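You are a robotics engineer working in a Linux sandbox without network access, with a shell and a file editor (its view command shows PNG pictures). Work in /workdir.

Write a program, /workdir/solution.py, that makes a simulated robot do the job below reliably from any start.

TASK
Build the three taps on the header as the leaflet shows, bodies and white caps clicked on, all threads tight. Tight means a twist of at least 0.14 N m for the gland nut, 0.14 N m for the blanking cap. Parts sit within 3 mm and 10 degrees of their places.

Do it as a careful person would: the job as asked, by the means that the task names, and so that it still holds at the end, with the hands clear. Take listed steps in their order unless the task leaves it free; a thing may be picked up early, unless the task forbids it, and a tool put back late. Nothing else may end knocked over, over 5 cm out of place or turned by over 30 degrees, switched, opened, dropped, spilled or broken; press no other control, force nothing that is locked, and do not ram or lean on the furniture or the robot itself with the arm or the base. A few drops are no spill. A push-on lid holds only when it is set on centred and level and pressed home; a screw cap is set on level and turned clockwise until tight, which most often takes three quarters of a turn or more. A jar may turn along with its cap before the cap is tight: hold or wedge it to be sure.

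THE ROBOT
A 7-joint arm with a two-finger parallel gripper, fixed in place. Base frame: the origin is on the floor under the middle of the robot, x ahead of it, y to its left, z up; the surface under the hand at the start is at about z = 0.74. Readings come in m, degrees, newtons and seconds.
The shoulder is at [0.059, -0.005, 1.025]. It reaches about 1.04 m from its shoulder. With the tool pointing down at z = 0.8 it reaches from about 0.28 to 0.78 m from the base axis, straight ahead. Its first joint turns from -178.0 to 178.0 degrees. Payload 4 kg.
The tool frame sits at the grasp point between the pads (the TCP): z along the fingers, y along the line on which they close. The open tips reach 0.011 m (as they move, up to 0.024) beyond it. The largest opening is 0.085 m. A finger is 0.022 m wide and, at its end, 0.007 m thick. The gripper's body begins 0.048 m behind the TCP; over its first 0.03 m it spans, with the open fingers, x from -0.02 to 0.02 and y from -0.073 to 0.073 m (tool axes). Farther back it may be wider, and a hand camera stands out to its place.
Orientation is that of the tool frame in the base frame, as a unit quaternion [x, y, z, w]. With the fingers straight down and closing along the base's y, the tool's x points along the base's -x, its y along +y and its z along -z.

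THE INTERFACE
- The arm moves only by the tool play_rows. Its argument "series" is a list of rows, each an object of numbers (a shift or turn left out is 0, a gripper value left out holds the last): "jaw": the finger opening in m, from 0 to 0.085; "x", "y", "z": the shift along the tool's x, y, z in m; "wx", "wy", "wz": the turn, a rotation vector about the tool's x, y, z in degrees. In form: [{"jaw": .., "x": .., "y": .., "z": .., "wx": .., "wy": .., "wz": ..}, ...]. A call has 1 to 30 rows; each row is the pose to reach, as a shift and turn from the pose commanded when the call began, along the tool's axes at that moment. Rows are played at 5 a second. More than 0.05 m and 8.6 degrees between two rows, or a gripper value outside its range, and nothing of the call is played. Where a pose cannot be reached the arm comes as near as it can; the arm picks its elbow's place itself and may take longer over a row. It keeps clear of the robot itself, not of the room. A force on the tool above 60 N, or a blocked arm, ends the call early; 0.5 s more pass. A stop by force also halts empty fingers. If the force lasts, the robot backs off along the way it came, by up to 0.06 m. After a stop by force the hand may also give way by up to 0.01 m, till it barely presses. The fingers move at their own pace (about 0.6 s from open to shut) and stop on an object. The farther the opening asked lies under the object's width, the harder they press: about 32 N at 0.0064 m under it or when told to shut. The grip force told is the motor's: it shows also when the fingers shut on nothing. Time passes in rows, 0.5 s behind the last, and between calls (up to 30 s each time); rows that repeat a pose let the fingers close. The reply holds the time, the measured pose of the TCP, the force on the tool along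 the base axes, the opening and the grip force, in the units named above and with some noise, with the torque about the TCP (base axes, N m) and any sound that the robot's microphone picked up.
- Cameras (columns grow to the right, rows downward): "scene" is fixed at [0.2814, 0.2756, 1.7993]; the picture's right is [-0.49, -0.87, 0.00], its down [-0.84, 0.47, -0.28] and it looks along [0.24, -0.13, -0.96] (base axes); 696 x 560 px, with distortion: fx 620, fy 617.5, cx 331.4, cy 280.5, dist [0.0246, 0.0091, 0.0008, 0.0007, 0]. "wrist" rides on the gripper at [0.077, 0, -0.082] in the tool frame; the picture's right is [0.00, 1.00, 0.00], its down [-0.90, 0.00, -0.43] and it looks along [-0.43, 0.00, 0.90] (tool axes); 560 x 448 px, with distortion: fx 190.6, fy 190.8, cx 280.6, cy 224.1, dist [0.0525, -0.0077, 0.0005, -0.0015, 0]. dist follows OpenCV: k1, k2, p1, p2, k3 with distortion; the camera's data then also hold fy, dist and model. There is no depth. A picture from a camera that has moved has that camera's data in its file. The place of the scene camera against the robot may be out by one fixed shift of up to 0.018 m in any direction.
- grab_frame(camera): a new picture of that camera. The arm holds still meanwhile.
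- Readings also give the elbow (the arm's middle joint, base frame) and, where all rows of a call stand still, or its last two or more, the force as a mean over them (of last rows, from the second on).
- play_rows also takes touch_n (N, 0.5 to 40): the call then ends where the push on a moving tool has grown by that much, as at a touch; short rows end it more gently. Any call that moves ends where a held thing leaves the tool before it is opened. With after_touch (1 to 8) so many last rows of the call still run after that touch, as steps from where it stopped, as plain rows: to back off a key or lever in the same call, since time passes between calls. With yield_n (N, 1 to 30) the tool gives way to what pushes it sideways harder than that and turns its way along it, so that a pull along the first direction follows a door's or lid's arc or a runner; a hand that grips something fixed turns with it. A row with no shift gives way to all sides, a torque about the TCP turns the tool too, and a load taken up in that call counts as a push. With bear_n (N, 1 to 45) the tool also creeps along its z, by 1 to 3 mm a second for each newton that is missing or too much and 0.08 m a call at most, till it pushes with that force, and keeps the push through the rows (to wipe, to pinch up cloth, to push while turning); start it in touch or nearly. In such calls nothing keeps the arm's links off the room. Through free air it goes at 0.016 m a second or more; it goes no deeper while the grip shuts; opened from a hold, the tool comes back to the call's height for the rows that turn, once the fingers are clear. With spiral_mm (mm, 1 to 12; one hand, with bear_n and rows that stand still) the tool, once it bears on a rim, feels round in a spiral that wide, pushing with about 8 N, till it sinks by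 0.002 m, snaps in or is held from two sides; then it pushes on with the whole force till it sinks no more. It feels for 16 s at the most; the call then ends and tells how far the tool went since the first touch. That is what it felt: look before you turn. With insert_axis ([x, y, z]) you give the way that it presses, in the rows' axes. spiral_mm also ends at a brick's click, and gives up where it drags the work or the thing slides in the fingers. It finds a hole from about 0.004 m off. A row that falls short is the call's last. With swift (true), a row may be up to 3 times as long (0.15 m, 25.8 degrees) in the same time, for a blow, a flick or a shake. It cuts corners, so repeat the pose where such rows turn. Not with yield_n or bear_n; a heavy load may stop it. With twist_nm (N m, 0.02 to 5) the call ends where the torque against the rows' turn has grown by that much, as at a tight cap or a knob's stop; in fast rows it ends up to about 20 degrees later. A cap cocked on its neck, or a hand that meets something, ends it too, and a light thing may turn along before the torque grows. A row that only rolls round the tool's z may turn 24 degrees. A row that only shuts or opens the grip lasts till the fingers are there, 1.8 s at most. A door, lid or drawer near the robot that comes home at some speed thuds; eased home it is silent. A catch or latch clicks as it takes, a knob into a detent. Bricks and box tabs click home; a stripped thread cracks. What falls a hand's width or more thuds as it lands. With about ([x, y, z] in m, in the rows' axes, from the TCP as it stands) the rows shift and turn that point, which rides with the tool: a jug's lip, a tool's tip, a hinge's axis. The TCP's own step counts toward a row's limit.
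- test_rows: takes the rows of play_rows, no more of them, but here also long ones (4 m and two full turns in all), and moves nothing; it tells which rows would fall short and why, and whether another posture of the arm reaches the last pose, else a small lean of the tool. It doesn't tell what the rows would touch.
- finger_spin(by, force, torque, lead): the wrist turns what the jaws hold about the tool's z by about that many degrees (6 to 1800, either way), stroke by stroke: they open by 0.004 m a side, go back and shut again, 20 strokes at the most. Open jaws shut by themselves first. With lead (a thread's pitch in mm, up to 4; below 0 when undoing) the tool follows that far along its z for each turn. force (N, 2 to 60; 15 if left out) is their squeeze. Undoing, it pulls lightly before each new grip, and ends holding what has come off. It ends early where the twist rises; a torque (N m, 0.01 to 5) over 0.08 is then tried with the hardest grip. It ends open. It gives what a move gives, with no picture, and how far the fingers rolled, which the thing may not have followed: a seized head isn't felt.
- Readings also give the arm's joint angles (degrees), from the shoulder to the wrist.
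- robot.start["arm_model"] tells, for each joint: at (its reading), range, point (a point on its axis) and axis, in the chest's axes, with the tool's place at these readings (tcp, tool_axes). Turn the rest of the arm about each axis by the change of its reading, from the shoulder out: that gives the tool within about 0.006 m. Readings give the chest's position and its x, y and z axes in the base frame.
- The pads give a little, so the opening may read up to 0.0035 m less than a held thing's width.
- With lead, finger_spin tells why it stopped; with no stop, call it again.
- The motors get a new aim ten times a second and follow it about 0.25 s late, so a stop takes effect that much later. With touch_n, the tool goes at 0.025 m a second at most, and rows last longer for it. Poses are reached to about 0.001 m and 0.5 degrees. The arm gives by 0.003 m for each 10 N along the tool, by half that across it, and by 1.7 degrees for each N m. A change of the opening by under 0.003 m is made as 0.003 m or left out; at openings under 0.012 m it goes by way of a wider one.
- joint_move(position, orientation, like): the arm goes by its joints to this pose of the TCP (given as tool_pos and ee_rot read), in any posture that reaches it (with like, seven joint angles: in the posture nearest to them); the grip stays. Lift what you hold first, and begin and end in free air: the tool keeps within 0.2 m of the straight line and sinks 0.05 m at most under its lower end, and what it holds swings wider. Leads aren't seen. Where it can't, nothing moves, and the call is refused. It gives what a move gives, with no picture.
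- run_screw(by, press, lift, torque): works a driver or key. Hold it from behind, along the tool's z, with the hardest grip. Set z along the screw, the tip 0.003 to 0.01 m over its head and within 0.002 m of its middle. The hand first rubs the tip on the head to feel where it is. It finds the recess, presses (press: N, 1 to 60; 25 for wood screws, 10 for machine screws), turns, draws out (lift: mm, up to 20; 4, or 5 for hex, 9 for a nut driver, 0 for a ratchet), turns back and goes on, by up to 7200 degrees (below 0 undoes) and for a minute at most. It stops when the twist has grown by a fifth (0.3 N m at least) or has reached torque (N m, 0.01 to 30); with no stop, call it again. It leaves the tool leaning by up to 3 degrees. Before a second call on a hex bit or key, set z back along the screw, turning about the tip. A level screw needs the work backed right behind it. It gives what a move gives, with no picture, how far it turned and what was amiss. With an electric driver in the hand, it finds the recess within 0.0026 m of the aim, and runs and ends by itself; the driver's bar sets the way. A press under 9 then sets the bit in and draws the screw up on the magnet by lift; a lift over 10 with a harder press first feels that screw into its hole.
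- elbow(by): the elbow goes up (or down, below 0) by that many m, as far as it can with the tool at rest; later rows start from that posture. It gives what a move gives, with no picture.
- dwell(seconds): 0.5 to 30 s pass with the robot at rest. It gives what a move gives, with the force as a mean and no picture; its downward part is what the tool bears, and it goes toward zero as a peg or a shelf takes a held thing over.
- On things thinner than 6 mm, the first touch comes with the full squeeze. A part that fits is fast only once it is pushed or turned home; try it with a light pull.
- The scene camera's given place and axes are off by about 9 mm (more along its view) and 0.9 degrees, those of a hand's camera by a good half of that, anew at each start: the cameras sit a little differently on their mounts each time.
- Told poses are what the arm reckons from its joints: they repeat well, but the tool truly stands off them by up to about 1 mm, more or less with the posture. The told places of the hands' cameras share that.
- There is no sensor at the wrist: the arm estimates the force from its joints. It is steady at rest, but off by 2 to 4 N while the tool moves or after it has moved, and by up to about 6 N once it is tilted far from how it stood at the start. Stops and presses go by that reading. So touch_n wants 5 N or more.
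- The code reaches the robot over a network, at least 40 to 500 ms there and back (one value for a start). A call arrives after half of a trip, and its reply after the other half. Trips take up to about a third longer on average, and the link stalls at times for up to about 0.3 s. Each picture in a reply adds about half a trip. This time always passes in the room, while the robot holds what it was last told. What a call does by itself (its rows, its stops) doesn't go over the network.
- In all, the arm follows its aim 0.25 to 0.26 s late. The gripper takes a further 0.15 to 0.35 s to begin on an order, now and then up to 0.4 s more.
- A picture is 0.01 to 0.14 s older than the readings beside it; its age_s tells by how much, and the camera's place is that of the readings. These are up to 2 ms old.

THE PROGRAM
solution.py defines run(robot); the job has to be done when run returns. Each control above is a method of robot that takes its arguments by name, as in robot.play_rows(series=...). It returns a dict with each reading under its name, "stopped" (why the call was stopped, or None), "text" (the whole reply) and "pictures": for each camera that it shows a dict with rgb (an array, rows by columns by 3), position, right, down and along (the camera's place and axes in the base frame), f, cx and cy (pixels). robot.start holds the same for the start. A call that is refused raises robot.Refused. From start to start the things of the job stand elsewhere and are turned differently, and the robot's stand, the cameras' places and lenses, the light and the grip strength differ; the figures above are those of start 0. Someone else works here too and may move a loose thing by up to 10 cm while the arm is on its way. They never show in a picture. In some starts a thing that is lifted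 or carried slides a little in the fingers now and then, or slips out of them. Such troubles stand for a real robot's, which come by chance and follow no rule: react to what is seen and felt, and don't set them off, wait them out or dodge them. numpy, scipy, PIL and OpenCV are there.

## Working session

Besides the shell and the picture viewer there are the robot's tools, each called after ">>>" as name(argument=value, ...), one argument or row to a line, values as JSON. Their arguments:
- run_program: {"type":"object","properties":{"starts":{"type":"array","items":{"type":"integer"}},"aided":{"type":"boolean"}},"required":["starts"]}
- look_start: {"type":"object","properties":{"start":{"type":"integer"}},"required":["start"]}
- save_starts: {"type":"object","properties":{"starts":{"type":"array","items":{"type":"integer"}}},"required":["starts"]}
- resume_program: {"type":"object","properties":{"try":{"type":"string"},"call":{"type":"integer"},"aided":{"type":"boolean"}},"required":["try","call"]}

Start 0 reads:
clock: 0.0
tool_pos: [0.4879, -0.2391, 1.0122]
ee_rot: [0.0, 1.0, 0.0, 0.0]
contact_force: [0.0, 0.0, 0.0]
moment: [0.0, 0.0, 0.0]
opening: 0.0851
grasp_force: 0.1
joint angles: [-7.1, 28.6, 36.4, 79.5, -16.9, 77.3, -136.2]
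elbow: [0.2619, -0.0319, 1.392]
chest position: [0.0, 0.0, 1.0248]
chest axes: [[1.0, 0.0, 0.0], [0.0, 1.0, 0.0], [0.0, 0.0, 1.0]]
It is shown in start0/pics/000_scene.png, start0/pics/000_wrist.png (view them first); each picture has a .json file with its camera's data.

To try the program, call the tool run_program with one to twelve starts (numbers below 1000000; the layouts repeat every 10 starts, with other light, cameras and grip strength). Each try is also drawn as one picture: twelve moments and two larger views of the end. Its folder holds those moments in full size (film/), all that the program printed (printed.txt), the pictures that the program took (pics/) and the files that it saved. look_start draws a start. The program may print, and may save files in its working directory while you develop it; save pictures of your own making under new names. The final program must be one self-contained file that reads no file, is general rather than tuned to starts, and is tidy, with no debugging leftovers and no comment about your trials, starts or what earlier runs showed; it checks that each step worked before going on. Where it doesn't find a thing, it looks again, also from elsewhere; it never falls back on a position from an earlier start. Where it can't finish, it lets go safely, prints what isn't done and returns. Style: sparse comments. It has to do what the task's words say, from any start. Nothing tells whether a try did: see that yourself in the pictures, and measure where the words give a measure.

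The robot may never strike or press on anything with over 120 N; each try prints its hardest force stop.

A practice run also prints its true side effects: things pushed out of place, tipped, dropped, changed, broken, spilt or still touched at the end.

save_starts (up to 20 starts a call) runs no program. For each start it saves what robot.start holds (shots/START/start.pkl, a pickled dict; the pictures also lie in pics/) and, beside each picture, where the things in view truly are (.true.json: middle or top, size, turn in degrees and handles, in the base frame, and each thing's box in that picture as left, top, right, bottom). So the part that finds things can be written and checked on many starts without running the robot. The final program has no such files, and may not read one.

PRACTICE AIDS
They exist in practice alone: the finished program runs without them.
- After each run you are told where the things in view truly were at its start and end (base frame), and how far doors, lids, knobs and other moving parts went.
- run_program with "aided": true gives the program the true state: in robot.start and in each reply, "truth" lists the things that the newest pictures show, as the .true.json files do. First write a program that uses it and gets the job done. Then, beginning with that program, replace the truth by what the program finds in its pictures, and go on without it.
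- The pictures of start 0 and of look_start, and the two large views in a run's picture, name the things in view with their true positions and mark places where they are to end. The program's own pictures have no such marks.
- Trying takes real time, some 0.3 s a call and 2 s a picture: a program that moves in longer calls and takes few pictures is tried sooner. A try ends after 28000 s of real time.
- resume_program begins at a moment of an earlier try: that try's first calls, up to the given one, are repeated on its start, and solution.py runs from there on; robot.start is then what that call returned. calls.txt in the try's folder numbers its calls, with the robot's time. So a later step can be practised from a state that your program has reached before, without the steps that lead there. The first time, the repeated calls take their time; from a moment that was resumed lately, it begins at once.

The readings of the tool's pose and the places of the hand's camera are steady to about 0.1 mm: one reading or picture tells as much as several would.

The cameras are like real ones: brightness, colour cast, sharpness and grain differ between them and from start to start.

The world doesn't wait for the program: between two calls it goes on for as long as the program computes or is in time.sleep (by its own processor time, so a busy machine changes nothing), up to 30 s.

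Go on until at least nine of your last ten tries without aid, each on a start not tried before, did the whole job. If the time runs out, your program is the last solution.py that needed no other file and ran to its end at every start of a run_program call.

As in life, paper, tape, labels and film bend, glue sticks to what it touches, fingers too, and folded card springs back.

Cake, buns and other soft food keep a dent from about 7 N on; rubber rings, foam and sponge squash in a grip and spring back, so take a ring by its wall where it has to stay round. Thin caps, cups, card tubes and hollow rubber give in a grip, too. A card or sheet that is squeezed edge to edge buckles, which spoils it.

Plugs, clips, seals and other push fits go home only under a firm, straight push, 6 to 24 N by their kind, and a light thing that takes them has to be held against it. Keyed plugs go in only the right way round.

```bash
cd /workdir; ls -laR . | head -50; cat start0/pics/*.json; nproc; free -g; python3 -V
```

```text
.:
total 16
drwxr-xr-x  4 agent agent 4096 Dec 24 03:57 .
drwxr-xr-x 22 root  root  4096 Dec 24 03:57 ..
drwxr-xr-x  2 agent agent 4096 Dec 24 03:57 pics
drwxr-xr-x  3 agent agent 4096 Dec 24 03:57 start0

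./pics:
total 8
drwxr-xr-x 2 agent agent 4096 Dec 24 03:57 .
drwxr-xr-x 4 agent agent 4096 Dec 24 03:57 ..

./start0:
total 12
drwxr-xr-x 3 agent agent 4096 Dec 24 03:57 .
drwxr-xr-x 4 agent agent 4096 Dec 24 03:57 ..
drwxr-xr-x 2 agent agent 4096 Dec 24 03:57 pics

./start0/pics:
total 876
drwxr-xr-x 2 agent agent   4096 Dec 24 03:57 .
drwxr-xr-x 3 agent agent   4096 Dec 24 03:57 ..
-rw-r--r-- 1 agent agent    273 Jan  1  1970 000_scene.json
-rw-r--r-- 1 agent agent 541060 Jan  1  1970 000_scene.png
-rw-r--r-- 1 agent agent    273 Jan  1  1970 000_wrist.json
-rw-r--r-- 1 agent agent 334524 Jan  1  1970 000_wrist.png
{"position": [0.2814, 0.2756, 1.7993], "right": [-0.4877, -0.873, 0.0], "down": [-0.839, 0.4687, -0.2765], "along": [0.2413, -0.1348, -0.961], "f": 620.0, "cx": 331.4, "cy": 280.5, "fy": 617.5, "dist": [0.0246, 0.0091, 0.0008, 0.0007, 0], "model": "radial", "age_s": 0.094}{"position": [0.411, -0.2401, 1.0945], "right": [-0.0022, 1.0, 0.0024], "down": [0.9027, 0.001, 0.4305], "along": [0.4305, 0.0031, -0.9027], "f": 190.6, "cx": 280.6, "cy": 224.1, "fy": 190.8, "dist": [0.0525, -0.0077, 0.0005, -0.0015, 0], "model": "radial", "age_s": 0.022}2
               total        used        free      shared  buff/cache   available
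Mem:               3           0           3           0           0           3
Swap:              0           0           0
Python 3.13.15
```

View /workdir/start0/pics/000_scene.png

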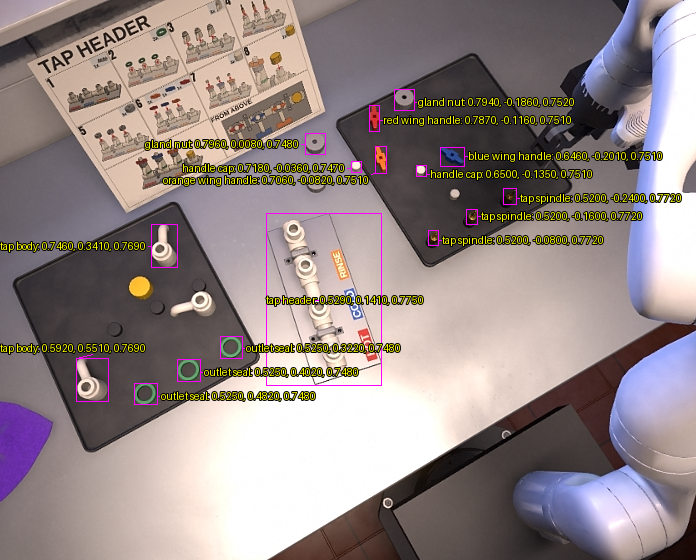

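View /workdir/start0/pics/000_wrist.png

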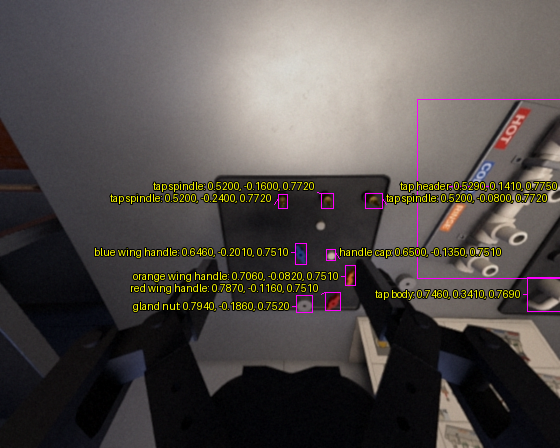

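>>> save_starts(
  starts=[0,1,2,3,4,5,6,7,8,9,10,11,12,13,14,15,16,17,18,19],
)

```text
shots/0: start.pkl, pics/000_scene.true.json, pics/000_wrist.true.json
shots/1: start.pkl, pics/000_scene.true.json, pics/000_wrist.true.json
shots/2: start.pkl, pics/000_scene.true.json, pics/000_wrist.true.json
shots/3: start.pkl, pics/000_scene.true.json, pics/000_wrist.true.json
shots/4: start.pkl, pics/000_scene.true.json, pics/000_wrist.true.json
shots/5: start.pkl, pics/000_scene.true.json, pics/000_wrist.true.json
shots/6: start.pkl, pics/000_scene.true.json, pics/000_wrist.true.json
shots/7: start.pkl, pics/000_scene.true.json, pics/000_wrist.true.json
shots/8: start.pkl, pics/000_scene.true.json, pics/000_wrist.true.json
shots/9: start.pkl, pics/000_scene.true.json, pics/000_wrist.true.json
shots/10: start.pkl, pics/000_scene.true.json, pics/000_wrist.true.json
shots/11: start.pkl, pics/000_scene.true.json, pics/000_wrist.true.json
shots/12: start.pkl, pics/000_scene.true.json, pics/000_wrist.true.json
shots/13: start.pkl, pics/000_scene.true.json, pics/000_wrist.true.json
shots/14: start.pkl, pics/000_scene.true.json, pics/000_wrist.true.json
shots/15: start.pkl, pics/000_scene.true.json, pics/000_wrist.true.json
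shots/16: start.pkl, pics/000_scene.true.json, pics/000_wrist.true.json
shots/17: start.pkl, pics/000_scene.true.json, pics/000_wrist.true.json
shots/18: start.pkl, pics/000_scene.true.json, pics/000_wrist.true.json
shots/19: start.pkl, pics/000_scene.true.json, pics/000_wrist.true.json
```

```bash
cd /workdir; ls -la shots/0 shots/0/pics; cat shots/0/pics/000_scene.true.json; echo; cat shots/0/pics/000_wrist.true.json; python3 -c "
import pickle
d=pickle.load(open('shots/0/start.pkl','rb'))
for k,v in d.items():
    if k!='pictures': print(k,v)
for k,v in d['pictures'].items():
    print(k,{a:(b if a!='rgb' else b.shape) for a,b in v.items()})
"; pip list 2>/dev/null
```

```text
shots/0:
total 1892
drwxr-xr-x  3 agent agent    4096 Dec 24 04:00 .
drwxr-xr-x 22 agent agent    4096 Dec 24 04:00 ..
drwxr-xr-x  2 agent agent    4096 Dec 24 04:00 pics
-rw-r--r--  1 agent agent 1924822 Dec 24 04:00 start.pkl

shots/0/pics:
total 876
drwxr-xr-x 2 agent agent   4096 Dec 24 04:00 .
drwxr-xr-x 3 agent agent   4096 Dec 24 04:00 ..
-rw-r--r-- 1 agent agent    273 Jan  1  1970 000_scene.json
-rw-r--r-- 1 agent agent 532316 Jan  1  1970 000_scene.png
-rw-r--r-- 1 agent agent   2784 Jan  1  1970 000_scene.true.json
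-rw-r--r-- 1 agent agent    273 Jan  1  1970 000_wrist.json
-rw-r--r-- 1 agent agent 336311 Jan  1  1970 000_wrist.png
-rw-r--r-- 1 agent agent   2611 Jan  1  1970 000_wrist.true.json
{"time_s": 0.0, "things": [{"name": "tap header", "centre": [0.529, 0.141, 0.775], "size": [0.29, 0.12, 0.07], "yaw": -11.0, "tilt": 0, "foot_top_z": [0.74, 0.81], "box": [266, 213, 381, 385]}, {"name": "outlet seal", "centre": [0.525, 0.482, 0.748], "size": [0.034, 0.036, 0.008], "yaw": -90.0, "tilt": 0, "foot_top_z": [0.744, 0.752], "box": [134, 383, 157, 404]}, {"name": "tap spindle", "centre": [0.52, -0.08, 0.772], "size": [0.014, 0.014, 0.057], "yaw": -90.0, "tilt": 0, "foot_top_z": [0.744, 0.801], "box": [428, 230, 438, 245]}, {"name": "red wing handle", "centre": [0.787, -0.116, 0.751], "size": [0.05, 0.017, 0.014], "yaw": 153.0, "tilt": 0, "foot_top_z": [0.744, 0.758], "box": [369, 105, 379, 131]}, {"name": "outlet seal", "centre": [0.525, 0.402, 0.748], "size": [0.034, 0.036, 0.008], "yaw": -90.0, "tilt": 0, "foot_top_z": [0.744, 0.752], "box": [177, 359, 200, 381]}, {"name": "tap spindle", "centre": [0.52, -0.16, 0.772], "size": [0.014, 0.014, 0.057], "yaw": -90.0, "tilt": 0, "foot_top_z": [0.744, 0.801], "box": [466, 209, 477, 224]}, {"name": "blue wing handle", "centre": [0.646, -0.201, 0.751], "size": [0.05, 0.017, 0.014], "yaw": 22.0, "tilt": 0, "foot_top_z": [0.744, 0.758], "box": [440, 147, 464, 166]}, {"name": "outlet seal", "centre": [0.525, 0.322, 0.748], "size": [0.034, 0.036, 0.008], "yaw": -90.0, "tilt": 0, "foot_top_z": [0.744, 0.752], "box": [220, 336, 242, 358]}, {"name": "tap spindle", "centre": [0.52, -0.24, 0.772], "size": [0.014, 0.014, 0.057], "yaw": -90.0, "tilt": 0, "foot_top_z": [0.744, 0.801], "box": [503, 188, 516, 204]}, {"name": "orange wing handle", "centre":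 [0.706, -0.082, 0.751], "size": [0.05, 0.017, 0.014], "yaw": 165.0, "tilt": 0, "foot_top_z": [0.744, 0.758], "box": [375, 146, 386, 173]}, {"name": "tap body", "centre": [0.746, 0.341, 0.769], "size": [0.035, 0.077, 0.05], "yaw": 66.0, "tilt": 0, "foot_top_z": [0.744, 0.794], "box": [151, 224, 177, 267]}, {"name": "gland nut", "centre": [0.796, 0.008, 0.748], "size": [0.035, 0.037, 0.016], "yaw": -120.0, "tilt": 0, "foot_top_z": [0.74, 0.756], "box": [305, 133, 325, 154]}, {"name": "handle cap", "centre": [0.65, -0.135, 0.751], "size": [0.017, 0.017, 0.014], "yaw": -168.0, "tilt": 0, "foot_top_z": [0.744, 0.758], "box": [416, 165, 426, 176]}, {"name": "tap body", "centre": [0.592, 0.551, 0.769], "size": [0.035, 0.077, 0.05], "yaw": 89.0, "tilt": 0, "foot_top_z": [0.744, 0.794], "box": [76, 358, 108, 401]}, {"name": "gland nut", "centre": [0.794, -0.186, 0.752], "size": [0.035, 0.037, 0.016], "yaw": 148.0, "tilt": 0, "foot_top_z": [0.744, 0.76], "box": [394, 89, 414, 110]}, {"name": "handle cap", "centre": [0.718, -0.036, 0.747], "size": [0.017, 0.017, 0.014], "yaw": 170.0, "tilt": 0, "foot_top_z": [0.74, 0.754], "box": [351, 161, 361, 172]}]}
{"time_s": 0.0, "things": [{"name": "tap header", "centre": [0.529, 0.141, 0.775], "size": [0.29, 0.12, 0.07], "yaw": -11.0, "tilt": 0, "foot_top_z": [0.74, 0.81], "box": [417, 99, 570, 278]}, {"name": "outlet seal", "centre": [0.525, 0.482, 0.748], "size": [0.034, 0.036, 0.008], "yaw": -90.0, "tilt": 0, "foot_top_z": [0.744, 0.752]}, {"name": "tap spindle", "centre": [0.52, -0.08, 0.772], "size": [0.014, 0.014, 0.057], "yaw": -90.0, "tilt": 0, "foot_top_z": [0.744, 0.801], "box": [365, 193, 382, 208]}, {"name": "red wing handle", "centre": [0.787, -0.116, 0.751], "size": [0.05, 0.017, 0.014], "yaw": 153.0, "tilt": 0, "foot_top_z":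 [0.744, 0.758], "box": [325, 292, 340, 310]}, {"name": "outlet seal", "centre": [0.525, 0.402, 0.748], "size": [0.034, 0.036, 0.008], "yaw": -90.0, "tilt": 0, "foot_top_z": [0.744, 0.752]}, {"name": "tap spindle", "centre": [0.52, -0.16, 0.772], "size": [0.014, 0.014, 0.057], "yaw": -90.0, "tilt": 0, "foot_top_z": [0.744, 0.801], "box": [321, 193, 333, 208]}, {"name": "blue wing handle", "centre": [0.646, -0.201, 0.751], "size": [0.05, 0.017, 0.014], "yaw": 22.0, "tilt": 0, "foot_top_z": [0.744, 0.758], "box": [295, 243, 306, 264]}, {"name": "outlet seal", "centre": [0.525, 0.322, 0.748], "size": [0.034, 0.036, 0.008], "yaw": -90.0, "tilt": 0, "foot_top_z": [0.744, 0.752]}, {"name": "tap spindle", "centre": [0.52, -0.24, 0.772], "size": [0.014, 0.014, 0.057], "yaw": -90.0, "tilt": 0, "foot_top_z": [0.744, 0.801], "box": [278, 194, 287, 208]}, {"name": "orange wing handle", "centre": [0.706, -0.082, 0.751], "size": [0.05, 0.017, 0.014], "yaw": 165.0, "tilt": 0, "foot_top_z": [0.744, 0.758], "box": [345, 265, 355, 285]}, {"name": "tap body", "centre": [0.746, 0.341, 0.769], "size": [0.035, 0.077, 0.05], "yaw": 66.0, "tilt": 0, "foot_top_z": [0.744, 0.794], "box": [527, 277, 569, 311]}, {"name": "gland nut", "centre": [0.796, 0.008, 0.748], "size": [0.035, 0.037, 0.016], "yaw": -120.0, "tilt": 0, "foot_top_z": [0.74, 0.756]}, {"name": "handle cap", "centre": [0.65, -0.135, 0.751], "size": [0.017, 0.017, 0.014], "yaw": -168.0, "tilt": 0, "foot_top_z": [0.744, 0.758], "box": [326, 249, 335, 260]}, {"name": "tap body", "centre": [0.592, 0.551, 0.769], "size": [0.035, 0.077, 0.05], "yaw": 89.0, "tilt": 0, "foot_top_z": [0.744, 0.794]}, {"name": "gland nut", "centre": [0.794, -0.186, 0.752], "size": [0.035, 0.037, 0.016], "yaw": 148.0, "tilt": 0, "foot_top_z": [0.744, 0.76], "box":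 [296, 295, 312, 312]}, {"name": "handle cap", "centre": [0.718, -0.036, 0.747], "size": [0.017, 0.017, 0.014], "yaw": 170.0, "tilt": 0, "foot_top_z": [0.74, 0.754]}]}stopped None
text clock: 0.0
tool_pos: [0.4879, -0.2391, 1.0122]
ee_rot: [0.0, 1.0, 0.0, 0.0]
contact_force: [0.0, 0.0, 0.0]
moment: [0.0, 0.0, 0.0]
opening: 0.0851
grasp_force: 0.1
joint angles: [-7.1, 28.6, 36.4, 79.5, -16.9, 77.3, -136.2]
elbow: [0.2619, -0.0319, 1.392]
chest position: [0.0, 0.0, 1.0248]
chest axes: [[1.0, 0.0, 0.0], [0.0, 1.0, 0.0], [0.0, 0.0, 1.0]]
clock 0.0
tool_pos [0.4879, -0.2391, 1.0122]
ee_rot [0.0, 1.0, 0.0, 0.0]
contact_force [0.0, 0.0, 0.0]
moment [0.0, 0.0, 0.0]
opening 0.0851
grasp_force 0.1
joint angles [-7.1, 28.6, 36.4, 79.5, -16.9, 77.3, -136.2]
elbow [0.2619, -0.0319, 1.392]
chest position [0.0, 0.0, 1.0248]
chest axes [[1.0, 0.0, 0.0], [0.0, 1.0, 0.0], [0.0, 0.0, 1.0]]
arm_model {'at': [-7.06, 28.6, 36.43, 79.55, -16.94, 77.34, -136.21], 'range': [[-175.0, 175.0], [-126.0, 126.0], [-175.0, 175.0], [2.0, 145.0], [-175.0, 175.0], [-117.0, 117.0], [-175.0, 175.0]], 'point': [[0.06, 0.0, -0.1284], [0.0593, -0.0053, 0.0], [0.1585, -0.024, 0.1847], [0.2624, -0.0317, 0.3676], [0.413, -0.1678, 0.32], [0.4877, -0.2393, 0.2968], [0.4878, -0.2391, 0.1293]], 'axis': [[0.0, 0.0, 1.0], [0.1228, 0.9924, 0.0], [-0.4751, 0.0588, -0.8779], [0.6162, 0.7345, -0.2843], [-0.7039, 0.6755, 0.2195], [0.6924, 0.7215, -0.0001], [0.0004, -0.0002, 1.0]], 'slides': [False, False, False, False, False, False, False], 'tcp': [0.4877, -0.2391, -0.0127], 'tool_axes': [[-1.0, 0.0006, 0.0004], [0.0006, 1.0, 0.0002], [-0.0004, 0.0002, -1.0]]}
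scene {'position': array([0.2814, 0.2756, 1.7993]), 'right': array([-0.4877, -0.873 ,  0.    ]), 'down': array([-0.839 ,  0.4687, -0.2765]), 'along': array([ 0.2413, -0.1348, -0.961 ]), 'f': 620.0, 'cx': 331.4, 'cy': 280.5, 'fy': 617.5, 'dist': array([0.0246, 0.0091, 0.0008, 0.0007, 0.    ]), 'model': 'radial', 'age_s': 0.094, 'rgb': (560, 696, 3)}
wrist {'position': array([ 0.411 , -0.2401,  1.0945]), 'right': array([-0.0022,  1.    ,  0.0024]), 'down': array([0.9027, 0.001 , 0.4305]), 'along': array([ 0.4305,  0.0031, -0.9027]), 'f': 190.6, 'cx': 280.6, 'cy': 224.1, 'fy': 190.8, 'dist': array([ 0.0525, -0.0077,  0.0005, -0.0015,  0.    ]), 'model': 'radial', 'age_s': 0.022, 'rgb': (448, 560, 3)}
```

```bash
cd /workdir; mkdir -p v; python3 -c "
import cv2,numpy as np, scipy
print(cv2.__version__, np.__version__, scipy.__version__)
im=cv2.imread('shots/0/pics/000_scene.png')
cv2.imwrite('v/a.png',cv2.resize(im,None,fx=2,fy=2,interpolation=cv2.INTER_CUBIC))
cv2.imwrite('v/b.png',cv2.resize(im[0:220,20:340],None,fx=4.5,fy=4.5,interpolation=cv2.INTER_CUBIC))
ims=[cv2.imread(f'shots/{i}/pics/000_scene.png') for i in range(1,10)]
cv2.imwrite('v/c.png',np.vstack([np.hstack(ims[i*3:i*3+3]) for i in range(3)]))
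"; python3 -c "import torch"; python3 -c "import sklearn"; python3 -c "import numba"; python3 -c "import matplotlib"; which gcc g++ cc
```

```text
4.12.0 2.3.5 1.16.1Traceback (most recent call last):
  File "<string>", line 1, in <module>
    import torch
ModuleNotFoundError: No module named 'torch'
Traceback (most recent call last):
  File "<string>", line 1, in <module>
    import sklearn
ModuleNotFoundError: No module named 'sklearn'
Traceback (most recent call last):
  File "<string>", line 1, in <module>
    import numba
ModuleNotFoundError: No module named 'numba'
Traceback (most recent call last):
  File "<string>", line 1, in <module>
    import matplotlib
ModuleNotFoundError: No module named 'matplotlib'
which: no gcc in (/usr/local/sbin:/usr/local/bin:/usr/sbin:/usr/bin:/sbin:/bin)
which: no g++ in (/usr/local/sbin:/usr/local/bin:/usr/sbin:/usr/bin:/sbin:/bin)
which: no cc in (/usr/local/sbin:/usr/local/bin:/usr/sbin:/usr/bin:/sbin:/bin)
```

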